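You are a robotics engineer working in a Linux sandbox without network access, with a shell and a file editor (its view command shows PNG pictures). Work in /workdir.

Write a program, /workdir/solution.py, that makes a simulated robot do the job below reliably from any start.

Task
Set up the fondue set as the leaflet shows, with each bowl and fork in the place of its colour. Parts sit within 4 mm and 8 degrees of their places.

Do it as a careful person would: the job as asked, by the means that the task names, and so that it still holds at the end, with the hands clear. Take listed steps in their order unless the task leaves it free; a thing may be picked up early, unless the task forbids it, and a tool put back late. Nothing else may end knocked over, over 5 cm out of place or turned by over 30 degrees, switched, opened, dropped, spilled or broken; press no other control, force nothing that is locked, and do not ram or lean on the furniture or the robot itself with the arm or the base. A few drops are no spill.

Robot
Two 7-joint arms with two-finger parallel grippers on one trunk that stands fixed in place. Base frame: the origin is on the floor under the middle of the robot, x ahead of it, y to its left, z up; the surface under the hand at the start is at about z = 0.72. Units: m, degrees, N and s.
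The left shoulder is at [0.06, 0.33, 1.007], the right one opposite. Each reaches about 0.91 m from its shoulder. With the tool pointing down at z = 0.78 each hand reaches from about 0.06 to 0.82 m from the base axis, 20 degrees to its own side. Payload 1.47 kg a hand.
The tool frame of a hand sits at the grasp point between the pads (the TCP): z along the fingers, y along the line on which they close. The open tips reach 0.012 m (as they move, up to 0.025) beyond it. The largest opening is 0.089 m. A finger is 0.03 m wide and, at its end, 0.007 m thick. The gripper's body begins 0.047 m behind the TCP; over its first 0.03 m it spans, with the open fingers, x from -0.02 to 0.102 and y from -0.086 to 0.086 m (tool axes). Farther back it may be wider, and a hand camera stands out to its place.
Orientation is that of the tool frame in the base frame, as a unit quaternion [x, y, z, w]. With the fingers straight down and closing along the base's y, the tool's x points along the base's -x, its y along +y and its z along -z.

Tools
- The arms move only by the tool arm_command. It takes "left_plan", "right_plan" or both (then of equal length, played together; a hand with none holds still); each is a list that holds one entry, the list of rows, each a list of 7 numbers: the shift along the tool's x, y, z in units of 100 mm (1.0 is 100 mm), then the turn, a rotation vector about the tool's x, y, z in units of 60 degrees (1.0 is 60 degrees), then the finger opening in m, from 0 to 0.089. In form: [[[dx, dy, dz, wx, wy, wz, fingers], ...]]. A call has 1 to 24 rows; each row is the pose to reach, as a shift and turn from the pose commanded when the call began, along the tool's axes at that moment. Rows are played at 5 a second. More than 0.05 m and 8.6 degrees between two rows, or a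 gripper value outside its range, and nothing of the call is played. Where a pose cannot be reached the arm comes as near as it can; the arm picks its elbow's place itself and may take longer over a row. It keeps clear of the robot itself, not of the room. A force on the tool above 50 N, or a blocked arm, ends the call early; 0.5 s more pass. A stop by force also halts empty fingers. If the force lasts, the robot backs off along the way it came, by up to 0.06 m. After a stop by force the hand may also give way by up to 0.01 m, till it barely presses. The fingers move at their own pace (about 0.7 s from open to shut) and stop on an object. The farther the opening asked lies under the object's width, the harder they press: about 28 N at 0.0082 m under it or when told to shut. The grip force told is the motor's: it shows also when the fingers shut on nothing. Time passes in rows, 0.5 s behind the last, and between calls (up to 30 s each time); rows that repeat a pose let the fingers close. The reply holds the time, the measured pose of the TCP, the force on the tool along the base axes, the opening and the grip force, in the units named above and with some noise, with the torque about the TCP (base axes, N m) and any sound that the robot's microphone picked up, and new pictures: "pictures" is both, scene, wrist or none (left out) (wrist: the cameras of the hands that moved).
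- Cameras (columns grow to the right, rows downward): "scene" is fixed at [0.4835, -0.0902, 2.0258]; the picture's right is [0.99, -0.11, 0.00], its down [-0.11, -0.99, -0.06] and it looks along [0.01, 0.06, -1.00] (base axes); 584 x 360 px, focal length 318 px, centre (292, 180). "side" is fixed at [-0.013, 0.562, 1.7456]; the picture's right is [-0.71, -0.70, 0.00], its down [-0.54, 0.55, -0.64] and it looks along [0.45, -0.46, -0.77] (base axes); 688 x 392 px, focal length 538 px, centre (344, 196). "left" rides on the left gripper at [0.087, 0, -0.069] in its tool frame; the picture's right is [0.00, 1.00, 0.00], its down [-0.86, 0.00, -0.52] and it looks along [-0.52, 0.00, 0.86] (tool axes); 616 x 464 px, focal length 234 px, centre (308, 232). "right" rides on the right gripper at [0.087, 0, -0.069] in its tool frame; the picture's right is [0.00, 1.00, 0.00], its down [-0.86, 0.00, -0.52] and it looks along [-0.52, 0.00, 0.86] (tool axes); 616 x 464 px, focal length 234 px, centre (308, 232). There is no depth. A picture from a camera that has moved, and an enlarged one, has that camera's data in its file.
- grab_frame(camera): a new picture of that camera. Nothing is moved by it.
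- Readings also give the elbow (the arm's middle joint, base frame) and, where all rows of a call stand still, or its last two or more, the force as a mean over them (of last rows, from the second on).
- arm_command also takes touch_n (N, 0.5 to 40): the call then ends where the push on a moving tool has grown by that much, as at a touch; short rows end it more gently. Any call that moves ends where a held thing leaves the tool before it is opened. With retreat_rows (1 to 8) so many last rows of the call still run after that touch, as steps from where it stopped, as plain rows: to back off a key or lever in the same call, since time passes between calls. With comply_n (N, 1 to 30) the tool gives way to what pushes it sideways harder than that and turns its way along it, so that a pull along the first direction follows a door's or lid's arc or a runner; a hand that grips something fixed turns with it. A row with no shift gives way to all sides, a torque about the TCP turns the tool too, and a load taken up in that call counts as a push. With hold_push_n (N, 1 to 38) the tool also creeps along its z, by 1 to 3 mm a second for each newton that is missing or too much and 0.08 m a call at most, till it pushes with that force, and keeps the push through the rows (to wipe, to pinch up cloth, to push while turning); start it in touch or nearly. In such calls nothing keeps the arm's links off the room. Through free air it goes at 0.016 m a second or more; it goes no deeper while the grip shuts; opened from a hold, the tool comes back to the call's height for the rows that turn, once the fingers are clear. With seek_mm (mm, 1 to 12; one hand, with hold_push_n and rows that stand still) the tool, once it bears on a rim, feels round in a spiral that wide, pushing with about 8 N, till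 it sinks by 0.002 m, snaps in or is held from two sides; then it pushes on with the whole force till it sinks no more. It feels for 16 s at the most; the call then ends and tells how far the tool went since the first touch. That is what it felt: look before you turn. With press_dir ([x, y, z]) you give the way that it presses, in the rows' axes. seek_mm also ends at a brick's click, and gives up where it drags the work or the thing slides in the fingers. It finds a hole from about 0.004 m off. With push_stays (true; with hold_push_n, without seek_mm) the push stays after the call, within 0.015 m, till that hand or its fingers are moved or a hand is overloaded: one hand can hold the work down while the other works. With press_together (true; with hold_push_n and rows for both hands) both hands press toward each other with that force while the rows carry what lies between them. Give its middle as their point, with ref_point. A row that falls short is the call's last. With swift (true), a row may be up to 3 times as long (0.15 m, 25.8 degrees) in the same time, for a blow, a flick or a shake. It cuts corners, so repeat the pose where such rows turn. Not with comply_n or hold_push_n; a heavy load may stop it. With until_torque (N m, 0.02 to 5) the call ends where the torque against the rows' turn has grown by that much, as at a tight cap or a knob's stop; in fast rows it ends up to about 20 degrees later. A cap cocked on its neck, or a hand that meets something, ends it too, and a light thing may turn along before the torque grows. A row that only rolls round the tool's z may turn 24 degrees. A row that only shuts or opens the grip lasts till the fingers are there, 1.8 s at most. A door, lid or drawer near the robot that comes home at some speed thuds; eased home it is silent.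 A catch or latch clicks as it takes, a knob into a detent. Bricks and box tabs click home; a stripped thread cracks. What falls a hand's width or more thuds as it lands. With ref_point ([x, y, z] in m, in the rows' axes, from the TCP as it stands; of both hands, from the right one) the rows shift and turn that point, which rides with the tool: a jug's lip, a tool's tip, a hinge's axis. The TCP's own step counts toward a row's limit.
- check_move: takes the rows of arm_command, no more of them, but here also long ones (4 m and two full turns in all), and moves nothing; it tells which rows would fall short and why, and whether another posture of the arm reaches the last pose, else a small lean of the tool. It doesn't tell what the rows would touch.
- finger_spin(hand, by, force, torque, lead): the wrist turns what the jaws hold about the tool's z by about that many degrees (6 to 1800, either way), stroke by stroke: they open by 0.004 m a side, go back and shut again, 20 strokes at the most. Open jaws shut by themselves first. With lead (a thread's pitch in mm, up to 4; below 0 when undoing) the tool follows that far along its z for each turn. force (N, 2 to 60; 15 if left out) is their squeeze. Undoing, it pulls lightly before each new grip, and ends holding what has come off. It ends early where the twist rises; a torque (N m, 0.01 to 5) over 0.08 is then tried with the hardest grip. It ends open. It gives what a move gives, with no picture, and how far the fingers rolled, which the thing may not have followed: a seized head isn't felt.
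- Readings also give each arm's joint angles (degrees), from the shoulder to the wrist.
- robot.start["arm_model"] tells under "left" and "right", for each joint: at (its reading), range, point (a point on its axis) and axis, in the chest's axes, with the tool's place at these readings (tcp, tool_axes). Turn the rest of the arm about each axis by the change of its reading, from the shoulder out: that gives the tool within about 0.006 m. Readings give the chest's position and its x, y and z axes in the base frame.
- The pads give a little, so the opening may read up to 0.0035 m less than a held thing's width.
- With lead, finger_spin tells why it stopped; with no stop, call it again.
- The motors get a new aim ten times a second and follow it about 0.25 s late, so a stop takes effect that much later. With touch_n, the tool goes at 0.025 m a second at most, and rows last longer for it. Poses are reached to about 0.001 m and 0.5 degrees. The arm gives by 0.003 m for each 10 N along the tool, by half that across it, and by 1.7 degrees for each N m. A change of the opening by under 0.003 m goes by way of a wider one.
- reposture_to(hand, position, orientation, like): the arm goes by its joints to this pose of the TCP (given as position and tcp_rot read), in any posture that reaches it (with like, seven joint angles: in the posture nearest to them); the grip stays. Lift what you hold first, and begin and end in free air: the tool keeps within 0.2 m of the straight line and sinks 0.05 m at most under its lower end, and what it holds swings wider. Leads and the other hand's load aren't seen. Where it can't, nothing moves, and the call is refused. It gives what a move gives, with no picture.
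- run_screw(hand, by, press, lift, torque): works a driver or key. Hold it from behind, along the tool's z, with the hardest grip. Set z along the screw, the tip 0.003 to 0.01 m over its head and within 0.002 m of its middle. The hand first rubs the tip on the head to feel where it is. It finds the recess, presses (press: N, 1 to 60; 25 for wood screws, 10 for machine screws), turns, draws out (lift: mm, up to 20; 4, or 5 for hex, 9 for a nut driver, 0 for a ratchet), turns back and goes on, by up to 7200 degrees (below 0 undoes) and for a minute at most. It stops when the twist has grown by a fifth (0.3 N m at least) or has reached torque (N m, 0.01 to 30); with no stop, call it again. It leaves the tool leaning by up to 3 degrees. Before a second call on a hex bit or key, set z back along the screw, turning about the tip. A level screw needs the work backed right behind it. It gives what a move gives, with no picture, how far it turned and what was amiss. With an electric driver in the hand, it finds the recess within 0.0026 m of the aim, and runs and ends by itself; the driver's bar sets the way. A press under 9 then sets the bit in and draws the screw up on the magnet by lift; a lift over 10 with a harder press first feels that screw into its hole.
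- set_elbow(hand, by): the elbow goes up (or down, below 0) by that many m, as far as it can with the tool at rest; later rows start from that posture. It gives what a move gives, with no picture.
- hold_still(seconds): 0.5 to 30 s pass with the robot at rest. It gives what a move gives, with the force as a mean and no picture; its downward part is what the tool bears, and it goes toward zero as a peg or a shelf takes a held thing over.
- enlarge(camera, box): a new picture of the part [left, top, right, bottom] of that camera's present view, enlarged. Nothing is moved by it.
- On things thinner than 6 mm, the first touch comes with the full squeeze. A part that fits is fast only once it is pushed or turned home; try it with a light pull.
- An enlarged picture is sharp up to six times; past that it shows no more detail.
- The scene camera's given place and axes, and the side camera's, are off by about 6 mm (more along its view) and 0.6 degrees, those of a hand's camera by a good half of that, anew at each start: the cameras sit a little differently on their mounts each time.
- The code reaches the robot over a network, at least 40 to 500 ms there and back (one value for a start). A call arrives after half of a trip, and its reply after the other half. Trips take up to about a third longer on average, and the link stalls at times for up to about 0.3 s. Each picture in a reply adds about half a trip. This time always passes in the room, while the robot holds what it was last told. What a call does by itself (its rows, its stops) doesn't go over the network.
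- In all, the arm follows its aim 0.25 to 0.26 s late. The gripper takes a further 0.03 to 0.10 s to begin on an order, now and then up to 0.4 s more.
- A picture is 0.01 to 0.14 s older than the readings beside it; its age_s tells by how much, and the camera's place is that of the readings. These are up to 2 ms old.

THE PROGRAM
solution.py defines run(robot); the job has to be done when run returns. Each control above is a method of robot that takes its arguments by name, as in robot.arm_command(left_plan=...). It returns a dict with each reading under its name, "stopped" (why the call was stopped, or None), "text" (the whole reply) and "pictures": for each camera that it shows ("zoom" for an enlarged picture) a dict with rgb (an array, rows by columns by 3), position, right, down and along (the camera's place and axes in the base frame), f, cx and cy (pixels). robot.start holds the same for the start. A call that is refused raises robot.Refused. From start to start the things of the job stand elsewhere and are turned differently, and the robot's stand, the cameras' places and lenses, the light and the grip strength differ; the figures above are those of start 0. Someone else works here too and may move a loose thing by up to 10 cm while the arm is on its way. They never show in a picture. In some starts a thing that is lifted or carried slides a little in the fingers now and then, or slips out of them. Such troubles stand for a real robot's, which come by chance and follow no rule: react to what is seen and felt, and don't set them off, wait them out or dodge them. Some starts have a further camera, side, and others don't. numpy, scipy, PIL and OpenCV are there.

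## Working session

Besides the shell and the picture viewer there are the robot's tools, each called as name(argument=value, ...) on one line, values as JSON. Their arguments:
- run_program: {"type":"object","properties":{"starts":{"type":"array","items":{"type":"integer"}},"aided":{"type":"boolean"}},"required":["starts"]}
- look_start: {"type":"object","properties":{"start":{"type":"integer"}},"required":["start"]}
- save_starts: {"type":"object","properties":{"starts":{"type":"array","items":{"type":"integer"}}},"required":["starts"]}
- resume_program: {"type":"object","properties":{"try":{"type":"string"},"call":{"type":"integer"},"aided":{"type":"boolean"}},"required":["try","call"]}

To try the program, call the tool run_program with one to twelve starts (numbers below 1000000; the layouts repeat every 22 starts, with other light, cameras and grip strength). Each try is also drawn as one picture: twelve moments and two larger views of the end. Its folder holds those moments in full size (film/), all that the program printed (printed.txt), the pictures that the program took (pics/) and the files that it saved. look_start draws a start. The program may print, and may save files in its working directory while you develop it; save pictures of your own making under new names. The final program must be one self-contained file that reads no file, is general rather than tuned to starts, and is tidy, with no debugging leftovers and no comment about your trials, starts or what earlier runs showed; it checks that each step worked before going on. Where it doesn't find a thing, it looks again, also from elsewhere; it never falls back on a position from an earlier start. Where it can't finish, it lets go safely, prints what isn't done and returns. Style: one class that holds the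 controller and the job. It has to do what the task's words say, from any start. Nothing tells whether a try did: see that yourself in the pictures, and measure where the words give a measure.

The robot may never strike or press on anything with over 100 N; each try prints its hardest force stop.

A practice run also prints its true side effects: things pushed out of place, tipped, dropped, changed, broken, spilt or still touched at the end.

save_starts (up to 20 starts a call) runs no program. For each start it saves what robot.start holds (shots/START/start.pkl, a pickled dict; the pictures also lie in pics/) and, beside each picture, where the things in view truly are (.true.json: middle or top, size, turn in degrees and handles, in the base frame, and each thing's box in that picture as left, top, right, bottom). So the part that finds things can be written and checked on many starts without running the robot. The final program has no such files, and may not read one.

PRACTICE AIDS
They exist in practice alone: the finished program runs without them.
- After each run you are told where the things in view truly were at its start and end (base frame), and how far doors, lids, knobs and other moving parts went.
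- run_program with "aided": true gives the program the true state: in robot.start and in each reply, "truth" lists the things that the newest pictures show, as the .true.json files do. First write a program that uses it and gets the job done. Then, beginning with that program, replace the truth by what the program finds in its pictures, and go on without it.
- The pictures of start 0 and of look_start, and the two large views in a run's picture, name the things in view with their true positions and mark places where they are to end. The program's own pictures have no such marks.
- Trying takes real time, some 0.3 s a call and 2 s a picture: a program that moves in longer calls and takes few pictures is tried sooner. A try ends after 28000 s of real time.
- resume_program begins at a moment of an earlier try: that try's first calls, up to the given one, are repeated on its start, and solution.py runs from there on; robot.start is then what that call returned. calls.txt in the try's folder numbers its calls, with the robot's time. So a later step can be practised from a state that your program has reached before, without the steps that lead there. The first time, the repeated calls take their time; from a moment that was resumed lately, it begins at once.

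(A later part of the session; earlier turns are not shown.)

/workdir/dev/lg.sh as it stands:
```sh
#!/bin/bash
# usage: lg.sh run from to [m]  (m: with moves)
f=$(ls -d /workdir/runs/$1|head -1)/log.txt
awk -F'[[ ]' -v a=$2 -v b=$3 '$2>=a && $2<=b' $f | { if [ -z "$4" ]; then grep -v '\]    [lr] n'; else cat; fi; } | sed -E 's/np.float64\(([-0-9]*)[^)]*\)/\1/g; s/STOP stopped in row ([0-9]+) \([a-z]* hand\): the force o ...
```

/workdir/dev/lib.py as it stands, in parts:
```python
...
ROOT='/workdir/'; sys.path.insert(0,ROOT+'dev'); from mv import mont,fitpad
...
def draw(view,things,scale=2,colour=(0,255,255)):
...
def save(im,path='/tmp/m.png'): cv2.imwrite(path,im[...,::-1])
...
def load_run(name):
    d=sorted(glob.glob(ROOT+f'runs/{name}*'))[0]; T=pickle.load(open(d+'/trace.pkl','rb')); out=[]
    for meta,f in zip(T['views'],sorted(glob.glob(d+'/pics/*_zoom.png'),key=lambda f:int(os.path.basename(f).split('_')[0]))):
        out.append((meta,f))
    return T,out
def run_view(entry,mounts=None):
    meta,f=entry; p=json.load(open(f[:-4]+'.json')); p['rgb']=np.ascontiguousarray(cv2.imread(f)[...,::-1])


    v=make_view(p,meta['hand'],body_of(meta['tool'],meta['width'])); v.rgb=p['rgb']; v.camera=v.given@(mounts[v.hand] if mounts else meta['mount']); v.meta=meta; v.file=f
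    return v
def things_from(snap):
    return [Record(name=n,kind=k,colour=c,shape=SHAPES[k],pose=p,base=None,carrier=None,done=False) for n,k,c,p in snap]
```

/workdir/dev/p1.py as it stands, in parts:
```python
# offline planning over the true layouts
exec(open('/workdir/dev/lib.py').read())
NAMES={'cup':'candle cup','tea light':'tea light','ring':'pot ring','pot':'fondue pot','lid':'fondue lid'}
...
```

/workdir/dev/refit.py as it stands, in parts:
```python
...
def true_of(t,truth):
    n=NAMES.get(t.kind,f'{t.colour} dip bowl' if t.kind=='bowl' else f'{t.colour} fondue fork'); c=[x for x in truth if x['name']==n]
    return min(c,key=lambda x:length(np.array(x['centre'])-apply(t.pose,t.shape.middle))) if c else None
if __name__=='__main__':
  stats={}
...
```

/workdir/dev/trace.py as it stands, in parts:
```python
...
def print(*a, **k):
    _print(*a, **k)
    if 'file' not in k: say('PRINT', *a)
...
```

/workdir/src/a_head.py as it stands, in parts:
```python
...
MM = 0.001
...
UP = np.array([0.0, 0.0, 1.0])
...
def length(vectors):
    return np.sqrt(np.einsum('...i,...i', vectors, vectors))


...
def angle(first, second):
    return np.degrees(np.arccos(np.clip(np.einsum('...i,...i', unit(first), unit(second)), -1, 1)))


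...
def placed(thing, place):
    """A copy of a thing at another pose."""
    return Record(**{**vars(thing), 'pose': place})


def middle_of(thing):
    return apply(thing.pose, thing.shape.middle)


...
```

View /tmp/m.png

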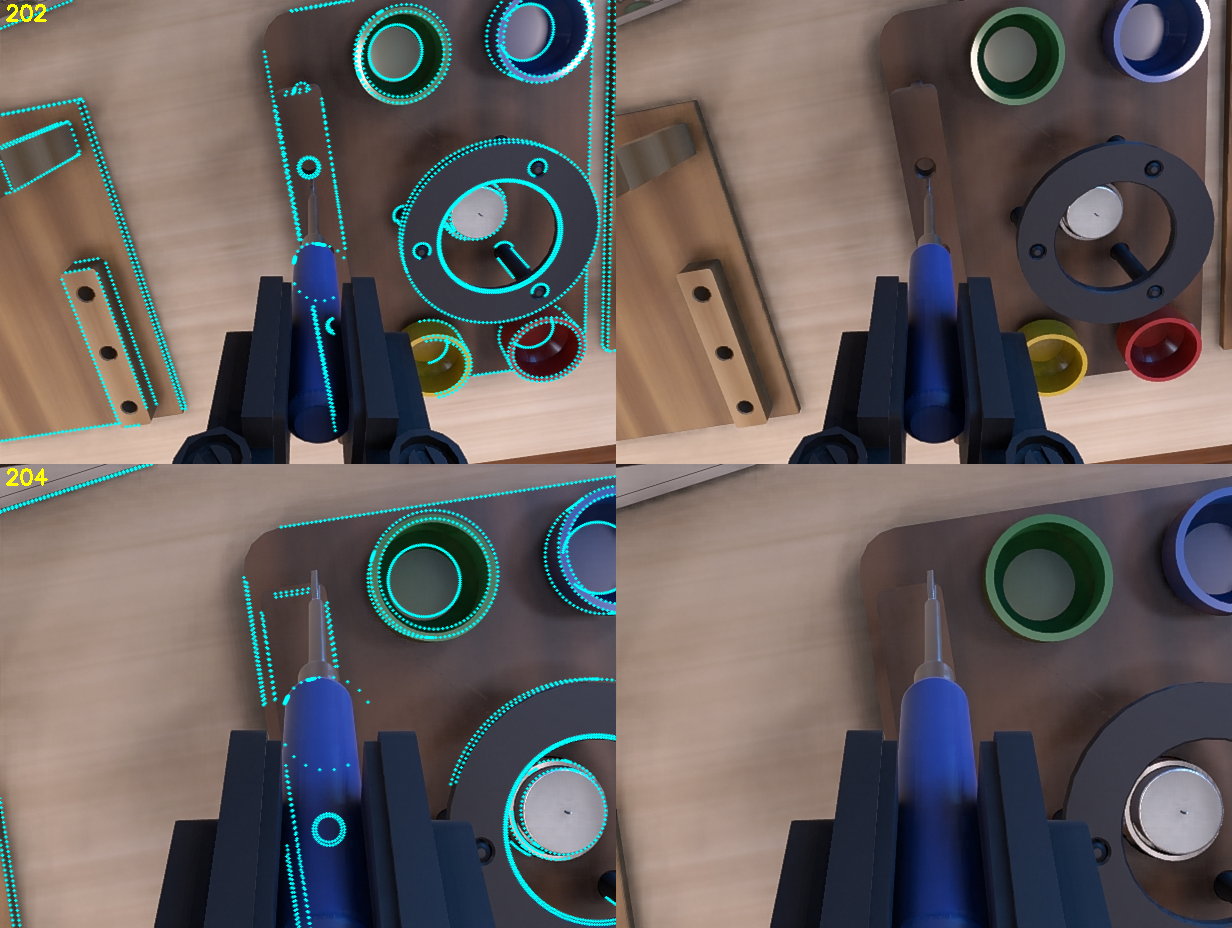

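```bash
cd /workdir; for s in 1 3 8 13 16 19; do echo "== $s"; n=$(grep -m1 "no hand can" runs/015_start$s/log.txt | sed -E 's/^\[([0-9]+).*/\1/'); W=135 dev/lg.sh 015_start$s $((n-17)) $n | grep -v "board OK" | tail -8; done
```

```text
== 1
190 seat red bowl board True
190 DONE red bowl
190 PLAN blue fork left lean 20 width 13 cost 0.72 to ('board', (72, 105, 32), 180)
194 blue fork OK 0.70 moved [-0.3 0.1 0.3] [.739 .194 .824] tilt 0.0
194 seat blue fork rack False
201 blue fork OK 0.52 moved [-5.6 18.8 45.2] [.490 -.184 .985] tilt 35.3
201 PRINT Setback: the blue fork does not go where it should.
206 PRINT Setback: no hand can bring the blue fork to its place.
== 3
262 seat yellow fork board True
262 DONE yellow fork
262 PLAN red fork left lean 30 width 13 cost 0.54 to ('board', (-72, 105, 32), 180)
264 red fork OK 0.42 moved [-0.4 0.4 -0.5] [0.768 0.229 .823] tilt 0.0 | err [0. 0. -0.5] t 0
264 seat red fork rack False
270 red fork OK 0.43 moved [-6.1 7.3 49.9] [7.230e-01 -9.000e-04 9.902e-01] tilt 21.7 | err [-7. 6.1 49.2] t 0
270 PRINT Setback: the red fork does not go where it should.
275 PRINT Setback: no hand can bring the red fork to its place.
== 8
108 PLAN leg right lean -0 width 12 cost 0.01 to ('board', (-40, -23, 12), 90)
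111 leg OK 0.82 moved [-1. 1.1 -1.2] [.484 .062 0.767] tilt 0.0 | err [-1.2 0.4 -1.] t 0
111 seat leg rack False
116 PRINT Setback: the leg slipped out of the fingers.
123 leg OK 0.90 moved [.418 -.135 .725] tilt 88.5 | err [0.5 -0.6 -0.3] t 90
123 spot_anyhow leg True
123 PRINT Setback: no hand can bring the leg to its place.
123 PRINT Stopped: the leg could not be set in its place.
== 13
207 blue fork OK 0.77 moved [0. 0. 0.1] [.717 -.197 0.943] tilt 0.6
209 set_in True left -4.4
212 blue fork FAILED 0.02 moved [1.6 0.5 -0.6] [.719 -.197 .829] tilt 0.2
212 PRINT Setback: the blue fork is not where it was.
219 blue fork OK 0.68 moved [0.747 -.186 .723] tilt 87.8
219 spot_anyhow blue fork True
219 PRINT Setback: no hand can bring the blue fork to its place.
219 PRINT Stopped: the blue fork could not be set in its place.
== 16
214 yellow bowl FAILED 0.29 moved [.633 -.750 .721] tilt 83.4 | err [-217.2 -1014.6 -19.5] t 0
214 spot_anyhow yellow bowl False
221 yellow bowl FAILED 0.34 moved [.631 -.731 .723] tilt 81.7 | err [-219.2 -995.9 -17.9] t 0
221 spot_anyhow yellow bowl False
229 yellow bowl OK 0.52 moved [.631 -0.732 0.726] tilt 82.5 | err [-219.3 -996. -15.] t 0
229 spot_anyhow yellow bowl True
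229 PRINT Setback: no hand can bring the yellow bowl to its place.
229 PRINT Stopped: the yellow bowl could not be set in its place.
== 19
336 green bowl FAILED 0.38 moved [.336 -.859 .735] tilt 75.5 | err [11.3 -1188.8 -5.1] t 0
342 green bowl FAILED 0.27 moved [.337 -0.863 .739] tilt 74.7 | err [12.2 -1192. -1.6] t 0
348 green bowl OK 0.43 moved [.508 -.808 .713] tilt 99.0 | err [183.4 -1137.9 -27.5] t 0
348 spot_anyhow green bowl True
348 PRINT Setback: no hand can bring the green bowl to its place.
348 PRINT Stopped: the green bowl could not be set in its place.
```

```bash
cd /workdir; for s in 16 19; do echo "== $s"; n=$(grep -m1 "bowl is not where" runs/015_start$s/log.txt | sed -E 's/^\[([0-9]+).*/\1/'); W=135 dev/lg.sh 015_start$s $((n-3)) $((n+14)) | head -9; grep -m1 "accept $( [ $s = 16 ] && echo yellow || echo green) bowl" runs/015_start$s/log.txt | cut -c1-150; done; cat > dev/vv.py <<'E'
# usage: vv.py [-p|-b] [-s scale] start:call ...   (run number from env R) -- views with the fitted outlines
exec(open('/workdir/dev/lib.py').read())
A=sys.argv[1:]; scale=1
if '-s' in A: i=A.index('-s'); scale=float(A[i+1]); del A[i:i+2]
ims=[]
for a in [a for a in A if not a.startswith('-')]:
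    s,c=a.split(':'); T,E=load_run(f"{os.environ['R']}_start{s}"); e=min(E,key=lambda e:abs(e[0]['call']-int(c))); v=run_view(e); th=things_from(e[0]['before'])
    for f in e[0]['fits']: th[f[4]].pose=f[2]
    im=v.rgb.copy() if '-p' in A else draw(v,th,scale=1)
    cv2.putText(im,f"{s}:{e[0]['call']}",(5,24),0,0.8,(255,255,0),2); ims.append(im)
    if '-b' in A: ims.append(np.uint8(255*(v.rgb/255.)**0.7))
n=2 if len(ims)<=4 else 3 if len(ims)<=9 else 4
while len(ims)%n: ims.append(0*ims[0])
save(cv2.resize(np.vstack([np.hstack(ims[i:i+n]) for i in range(0,len(ims),n)]),None,fx=scale,fy=scale,interpolation=cv2.INTER_AREA))
E
sed -i "s|d=sorted(glob.glob(ROOT+f'runs/{name}\*'))\[0\]|d=sorted(glob.glob(ROOT+f'runs/{name}*'),key=len)[0]|" dev/lib.py
a=$(grep -m1 "bowl is not where" runs/015_start16/log.txt | sed -E 's/^\[([0-9]+).*/\1/'); b=$(grep -m1 "bowl is not where" runs/015_start19/log.txt | sed -E 's/^\[([0-9]+).*/\1/'); R=015 python dev/vv.py -s 0.8 16:$a 16:$((a+2)) 16:229 19:$b 19:$((b+2)) 19:348
```

```text
== 16
207 yellow bowl FAILED 0.31 moved [-6.4 -0.5 -6.8] [.623 -.726 .719] tilt 100.9 | err [-227.6 -990.5 -21.1] t 0
207 PRINT Setback: the yellow bowl is not where it was.
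214 yellow bowl FAILED 0.29 moved [.633 -.750 .721] tilt 83.4 | err [-217.2 -1014.6 -19.5] t 0
214 spot_anyhow yellow bowl False
221 yellow bowl FAILED 0.34 moved [.631 -.731 .723] tilt 81.7 | err [-219.2 -995.9 -17.9] t 0
221 spot_anyhow yellow bowl False
[39 137s] accept yellow bowl FAILED 0.27 moved  [ 0.6367 -0.7303  0.7464] tilt 12.2 yaw -0.7 | err [-214.3 -994.3    5.4] true tilt 0 yaw -99.0
== 19
326 blue bowl OK 0.86 moved [1.6 0.4 0.4] [.474 -.144 .753] tilt 0.8 | err [0.7 0.4 0.6] t 0
326 seat blue bowl board True
326 DONE blue bowl
326 PLAN green bowl right lean 70 width 56 cost 4.04 to ('board', (112, 42, 12), 250)
329 green bowl FAILED 0.15 moved [3.6 11.1 8.6] [.451 -.713 .755] tilt 115.7 | err [126.3 -1042.4 14.2] t 0
329 PRINT Setback: the green bowl is not where it was.
336 green bowl FAILED 0.38 moved [.336 -.859 .735] tilt 75.5 | err [11.3 -1188.8 -5.1] t 0
342 green bowl FAILED 0.27 moved [.337 -0.863 .739] tilt 74.7 | err [12.2 -1192. -1.6] t 0
[39 137s] accept green bowl FAILED 0.41 moved  [0.3264 0.3281 0.7432] tilt 1.5 yaw -0.0 | err [ 1.4 -0.9  2.2] true tilt 0 yaw -102.0
```

View /tmp/m.png

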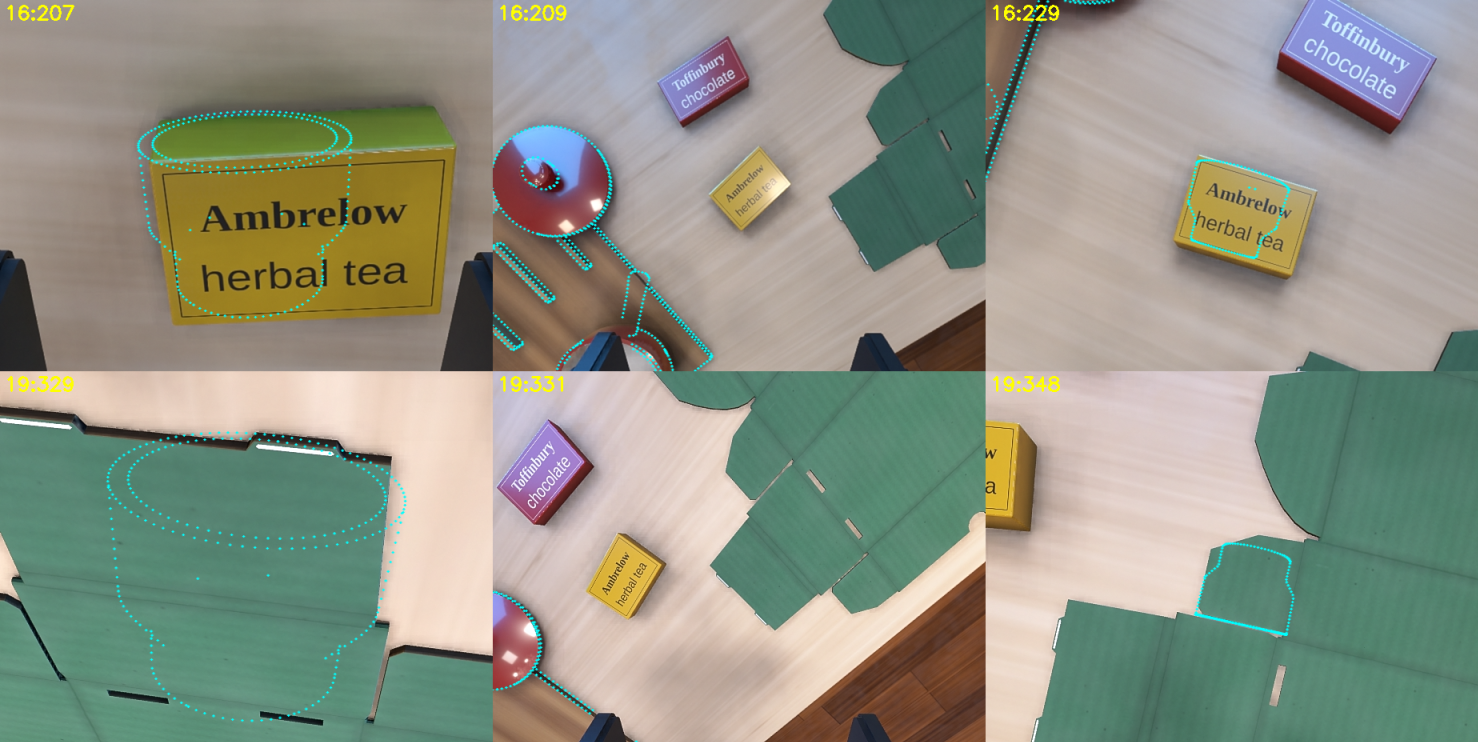

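```bash
cd /workdir; cat > dev/held.py <<'E'
# true shifts of held parts at their first sighting, and the errors of the fits
src=open('/workdir/dev/refit.py').read(); exec(src[:src.index("if __name__")])
small={}
for d in sorted(glob.glob(ROOT+f'runs/{sys.argv[1]}_start*')):
    T,E=load_run(os.path.basename(d)); prev=None
    for m,f in E:
        th=things_from(m['before'])
        for name,p0,p1,sure,i in m['fits']:
            if m['held']!=name: continue
            t=th[i]; t.pose=p0; x=true_of(t,m['truth']); first=prev!=(name,i); prev=(name,i)
            if not x or length(np.array(x['centre'])-middle_of(t))>0.08: continue
            dv=(np.array(x['centre'])-middle_of(t))/MM; dt=x['tilt']-angle(p0[:3,2],UP); er=(middle_of(placed(t,p1))-x['centre'])/MM; et=angle(p1[:3,2],UP)-x['tilt']
            if first and (length(dv)>2.5 or abs(dt)>2) or length(er)>2.5 or abs(et)>2.5: print(d[-2:].strip('t'),m['call'],name,'first' if first else 'again','true shift',dv.round(),round(dt),'| fit err',er.round(),round(et),f'sure {sure:.2f}')
            else: small[t.kind]=small.get(t.kind,0)+1
        if not m['held']: prev=None
print('fine:',small)
E
export OMP_NUM_THREADS=1; python dev/held.py 015 | sed -E 's/ +/ /g; s/\[ /[/g; s/\.( |\])/\1/g'; grep -h -B1 "slipped" runs/015_start*/log.txt | grep -v PRINT | grep -v '^--' | cut -c1-260 | sed -E 's/ +/ /g; s/miss.* w / w /; s/F \[.*STOP//'
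```

```text
0 50 cup first true shift [-1 1 -0] 0 | fit err [0 0 -0] 3 sure 0.67
0 81 leg first true shift [-0 1 0] 0 | fit err [-0 -2 0] 4 sure 0.73
1 68 tea light first true shift [1 0 2] 3 | fit err [0 0 -2] -1 sure 0.87
1 168 yellow bowl first true shift [-4 -1 2] 4 | fit err [0 0 0] -1 sure 0.83
13 67 tea light first true shift [-0 -2 2] 1 | fit err [1 1 -1] 0 sure 0.87
16 100 cup first true shift [-1 1 -0] 0 | fit err [1 -0 -1] 3 sure 0.72
19 62 cup first true shift [1 -0 1] 2 | fit err [0 -0 -0] 3 sure 0.72
19 78 cup first true shift [0 -0 5] 11 | fit err [-2 5 -7] -5 sure 0.67
19 108 cup first true shift [0 -0 3] 8 | fit err [-1 0 1] 0 sure 0.82
19 123 cup first true shift [-0 1 3] 8 | fit err [-0 -1 1] 0 sure 0.81
19 138 cup first true shift [-1 1 4] 7 | fit err [0 -1 -0] 0 sure 0.82
19 169 cup first true shift [-0 1 5] 10 | fit err [-1 -3 -4] -2 sure 0.66
19 205 cup first true shift [0 -0 4] 10 | fit err [-2 -3 -4] -2 sure 0.67
19 222 cup first true shift [-0 1 4] 10 | fit err [-1 -3 -2] -1 sure 0.70
19 237 cup first true shift [0 -0 4] 10 | fit err [-1 -3 -4] -2 sure 0.62
3 48 cup first true shift [2 -2 6] 7 | fit err [-3 6 -10] -6 sure 0.62
3 105 leg first true shift [0 2 -0] 1 | fit err [1 0 -4] 6 sure 0.68
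3 107 leg again true shift [-1 1 3] 7 | fit err [-0 -4 -3] -1 sure 0.69
3 240 green fork first true shift [-1 2 0] 0 | fit err [1 -3 -2] 0 sure 0.73
3 256 yellow fork first true shift [0 0 1] 0 | fit err [0 0 -3] 0 sure 0.36
3 270 red fork first true shift [1 1 1] 0 | fit err [-7 6 49] 22 sure 0.43
4 51 cup first true shift [0 -0 3] 3 | fit err [0 0 -0] 0 sure 0.79
4 53 cup again true shift [-0 -1 -0] 0 | fit err [1 1 -0] 4 sure 0.72
4 57 cup again true shift [-0 -0 -0] 0 | fit err [0 1 0] 4 sure 0.73
4 95 cup first true shift [-1 -0 4] 8 | fit err [-1 2 -3] -1 sure 0.79
4 119 cup first true shift [-1 -2 4] 10 | fit err [-1 -1 -3] -1 sure 0.69
4 151 leg first true shift [-1 -0 -0] 1 | fit err [2 0 2] 0 sure 0.65
4 339 green fork first true shift [-1 -2 0] 1 | fit err [3 4 -1] 2 sure 0.66
4 406 lid first true shift [-1 -0 2] 3 | fit err [-1 0 -1] 1 sure 0.78
8 49 cup first true shift [0 -1 4] 2 | fit err [-1 -0 -0] 3 sure 0.69
8 79 leg first true shift [0 2 -0] 0 | fit err [0 -4 0] 4 sure 0.73
8 83 leg again true shift [-1 1 1] 1 | fit err [1 -4 -1] 3 sure 0.71
8 87 leg again true shift [-1 2 1] 0 | fit err [1 -3 -0] 3 sure 0.75
fine: {'cup': 22, 'tea light': 6, 'leg': 24, 'ring': 7, 'bowl': 25, 'fork': 4, 'pot': 2, 'lid': 1}
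[93 266s] r n6 T20 at [ 0.5081 -0.0265 0.8037] [-68.7 1. 1.6]  w 0.0  stopped in row 6 (right hand): the held thing left the tool; the commanded pose is now the measured one [16.0, 27.0, 20.0, 112.0
[182 448s] r n6 T20 at [ 0.5097 -0.0331 0.8112] [77.3 0.2 -0.1]  w 0.0  stopped in row 6 (right hand): the held thing left the tool; the commanded pose is now the measured one [159.0, -46.0, -116.0, 10
[254 666s] r n24 at [ 0.4733 -0.0434 0.8548] [-48.5 11. -0.2]  w 0.0  stopped in row 7 (right hand): the held thing left the tool; the commanded pose is now the measured one [36.0, 14.0, 3.0,
[116 326s] r n24 at [ 0.4421 -0.1356 0.8561] [-57.5 0.3 -0.1]  w 0.0  stopped in row 17 (right hand): the held thing left the tool; the commanded pose is now the measured one [66.0, 2.0, -39.0, 
```

```bash
cd /workdir; W=140 dev/lg.sh 015_start19 58 101 m | grep -v "board OK" | sed -E 's/ el [0-9]+//; s/\[([-0-9.e ]*)\] tilt/tilt/' | head -62
```

```text
58 r n3 at [.365 -.440 .762] [-34.5 4.2 7.] miss [-0.2 0. 0.2] 0.1 w 44.5 F [0.7, 0.8, 0.8] 
59 r n6 T20 at [.365 -0.441 .806] [-34.5 4.2 7.] miss [-0.3 -0.9 -1.2] 0.0 w 44.5 F [0.3, 0.0, -0.6] 
60 r n24 at [0.42 -.193 .855] [-45.1 -4.3 2.8] miss [0.1 1.9 0.4] 0.4 w 44.5 F [0.1, -0.2, -0.5] 
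61 r n18 at [.510 -.032 0.808] [-63.8 -9.9 -0.1] miss [-0.1 -3.1 -0.2] 0.1 w 44.5 F [0.8, -0.6, -0.6] 
62 cup OK 0.72 moved [0.6 -0.3 0.9] tilt 5.2 | err [0.1 -0.2 -0.1] t 2
63 r n4 at [.509 -.025 .807] [-63.7 -4.8 -0.4] miss [0.4 1. 0.4] 0.2 w 44.5 F [-0.4, -0.5, -0.9] 
64 cup OK 0.70 moved [0.4 -0.5 0.5] tilt 1.2 | err [0.4 -0.4 1.] t 3
65 r n3 T4 at [.508 -.026 .786] [-64. -5.5 0.2] miss [-0. 0.6 -1.1] 0.4 w 44.5 F [0.7, -0.7, 0.3] 
66 r n11 T4 at [.508 -.026 .780] [-63.9 -5.4 0.6] miss [0.4 0.1 13.4] 0.2 w 44.5 F [-0.1, 0.6, -1.7] TOUCH r5
67 r n7 SEEK at [.509 -.026 .770] [-64. -5.5 0.1] miss [0.6 -0.3 -9.5] 0.5 w 44.5 F [-1.7, -1.4, 0.5] STOP stopped in row 7 (right han
67 set_in True left 0.9
68 r n3 at [.509 -.026 .770] [-64. -5.5 0.1] miss [0.1 0.1 0.] 0.0 w 58.9 F [0.9, 0.4, -0.8] 
69 r n6 at [.509 -.027 .812] [-64. -5.5 0.1] miss [0.6 -0.5 0.2] 0.0 w 58.9 F [-0.3, 0.0, -0.6] 
70 cup OK 0.80 moved [-0.3 -0.2 -3.8] tilt 7.4 | err [-0.1 -1. -3.8] t 0
70 PLAN cup right lean -10 width 45 cost 0.03 to ('board', (0, 0, 12), 60)
71 r n3 at [.508 -0.027 .810] [-63.9 -2.6 0.] miss [-0.4 0.1 1.1] 0.0 w 58.9 F [0.5, -0.2, 0.8] 
72 cup OK 0.82 moved [0.8 -0.8 -1.] tilt 10.7 | err [0.6 -1.7 -4.9] t 0
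73 r n3 at [.508 -.026 .787] [-63.6 0.5 0.6] miss [-0.4 0. -1.2] 0.4 w 58.9 F [0.7, 0.4, 0.4] 
74 r n4 T4 at [.508 -.026 .766] [-63.6 0.9 0.] miss [-0.4 -0.4 0.2] 0.3 w 58.9 F [0.7, -0.5, -0.4] 
75 r n3 at [0.509 -.026 .768] [-63.6 0.9 0.3] miss [0.5 0.5 1.6] 0.3 w 44.9 F [-0.4, 0.2, 2.8] 
76 r n6 T20 at [.508 -.026 .810] [-63.6 1. 0.2] miss [-0.6 -0.3 -2.2] 0.1 w 44.9 F [0.5, -0.4, 0.1] 
77 r n5 at [.511 -.030 .811] [-64.2 -10. -0.2] miss [0.2 -0. 1.5] 0.2 w 44.9 F [-1.3, -0.4, -0.8] 
78 cup OK 0.67 moved [-2. 4.6 -1.8] tilt 5.8 | err [-2. 4.7 -7.3] t 11
79 r n4 at [.511 -.032 .811] [-64.5 -4.4 0.6] miss [0.8 0.1 -1.] 0.3 w 44.9 F [-0.9, -0.5, -1.3] 
80 cup OK 0.76 moved [1.7 -3.8 7.6] tilt 5.5 | err [0.1 -0.5 -0.2] t 5
81 r n4 at [.509 -0.026 .804] [-64.1 1.1 0.2] miss [0.5 0.7 -0.3] 0.4 w 44.9 F [-0.3, 0.7, -0.2] 
82 cup OK 0.79 moved [-0. 0.1 -0.1] tilt 0.1 | err [0.6 -0.5 0.9] t 0
83 r n3 T4 at [.508 -0.027 .786] [-64.1 1. -0.5] miss [-0.8 -0.4 0.3] 0.4 w 44.9 F [0.3, 0.2, -0.8] 
84 r n12 T4 at [.508 -.026 0.768] [-64.4 0.8 -0.2] miss [-0.3 0. 3.2] 0.3 w 44.9 F [1.1, -0.5, 0.1] TOUCH r11
84 set_in True left 0.2
85 r n3 at [.508 -.026 0.768] [-64.4 0.8 -0.2] miss [0. 0. 0.] 0.0 w 58.7 F [1.2, 0.2, 0.6] 
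86 r n6 at [.508 -.026 .809] [-64.4 0.8 -0.2] miss [0.2 -0.3 -0.5] 0.0 w 58.7 F [-0.2, -0.1, -0.2] 
87 cup OK 0.80 moved [-0.2 -1.4 -3.] tilt 8.0 | err [-0. -1.3 -3.] t 0
87 PLAN cup right lean -10 width 45 cost 0.03 to ('board', (0, 0, 12), 60)
88 r n3 at [.509 -.028 .809] [-70.1 -2.1 0.2] miss [0.3 -0.2 -0.7] 0.3 w 58.7 F [-0.2, 0.1, 0.8] 
89 cup OK 0.82 moved [0.6 0.9 -3.4] tilt 10.9 | err [0.5 -0.5 -6.5] t 0
90 r n3 at [.507 -.026 .788] [-68.8 0.6 1.7] miss [-0.7 -0.2 0.5] 0.2 w 58.7 F [-0.7, 0.1, 0.4] 
91 r n4 T4 at [.509 -.025 .766] [-68.8 0.6 1.7] miss [0.9 0.7 2.] 0.2 w 58.7 F [1.1, -0.2, 2.5] 
92 r n3 at [.509 -0.025 .768] [-68.6 0.9 1.5] miss [-0.3 0.6 2.] 0.4 w 45.4 F [-1.1, 0.6, 6.9] 
93 r n6 T20 at [.508 -.026 .803] [-68.7 1. 1.6] miss [-1. -1.5 -9.9] 0.2 w 0.0 F [0.5, 0.5, 0.4] STOP stopped in row 6 (right hand): t
93 PRINT Setback: the cup slipped out of the fingers.
94 r n17 at [.470 -.057 .942] [33.5 9.8 0.] miss [0.1 0.5 -0.1] 0.2 w 88.8 F [-0.8, -0.2, 0.6] 
96 r n14 at [.417 .014 .871] [-26. 30.2 -0.1] miss [-0.4 -0.8 1.] 0.4 w 88.8 F [-0.4, -0.4, 1.0] 
98 r n24 at [.512 -.126 .869] [88.5 29.3 -0.1] miss [0.1 -0.5 -1.5] 0.3 w 88.8 F [1.0, -0.3, 0.1] 
99 r n4 at [.516 -.132 .870] [93.5 30.3 0.1] miss [-0.4 -0. 0.] 0.4 w 88.8 F [0.2, 0.2, 0.6] 
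100 cup OK 0.95 moved tilt 1.1 | err [0.2 -0.4 -0.1] t 0
100 seat cup board True
100 spot_anyhow cup True
100 PLAN cup right lean -0 width 45 cost 0.00 to ('board', (0, 0, 12), 0)
101 r n9 at [.510 -.027 .809] [1.023e+02 1.000e-01 -1.000e-01] miss [-0.1 1.7 0.3] 0.1 w 58.9 F [0.2, 0.7, 1.0] 
```

```bash
cd /workdir
export OMP_NUM_THREADS=1; R=015 python dev/vv.py -p -s 0.62 16:12 16:14 16:16 16:36 16:39 19:12 19:14 19:16 19:36; python - <<'E'
exec(open('/workdir/dev/lib.py').read())
T,E=load_run('015_start16'); print([m['call'] for m,f in E[:17]])
E
for s in 0 1 3 4 8 13 16 19; do grep -E "accept" runs/015_start$s/log.txt | head -21 | awk '{for(i=1;i<=NF;i++) if($i=="OK"||$i=="FAILED"){ if($(i+1)<0.55) printf "%s%s:%s ", $4,($5=="OK"||$5=="FAILED")?"":$5,$(i+1)}}'; echo " <- $s"; done
```

```text
[4, 6, 8, 10, 13, 15, 17, 19, 21, 23, 28, 31, 33, 37, 39, 42, 44]
board:0.48  <- 0
board:0.51 leaflet:0.39 tray:0.26  <- 1
board:0.49  <- 3
tray:0.38 tray:0.34  <- 4
board:0.54 lid:0.54 tray:0.35  <- 8
board:0.50 bluefork:0.54 tray:0.35 tray:0.30  <- 13
bluefork:0.48 yellowfork:0.28 yellowbowl:0.27 tray:0.35  <- 16
greenbowl:0.41 greenbowl:0.39  <- 19
```

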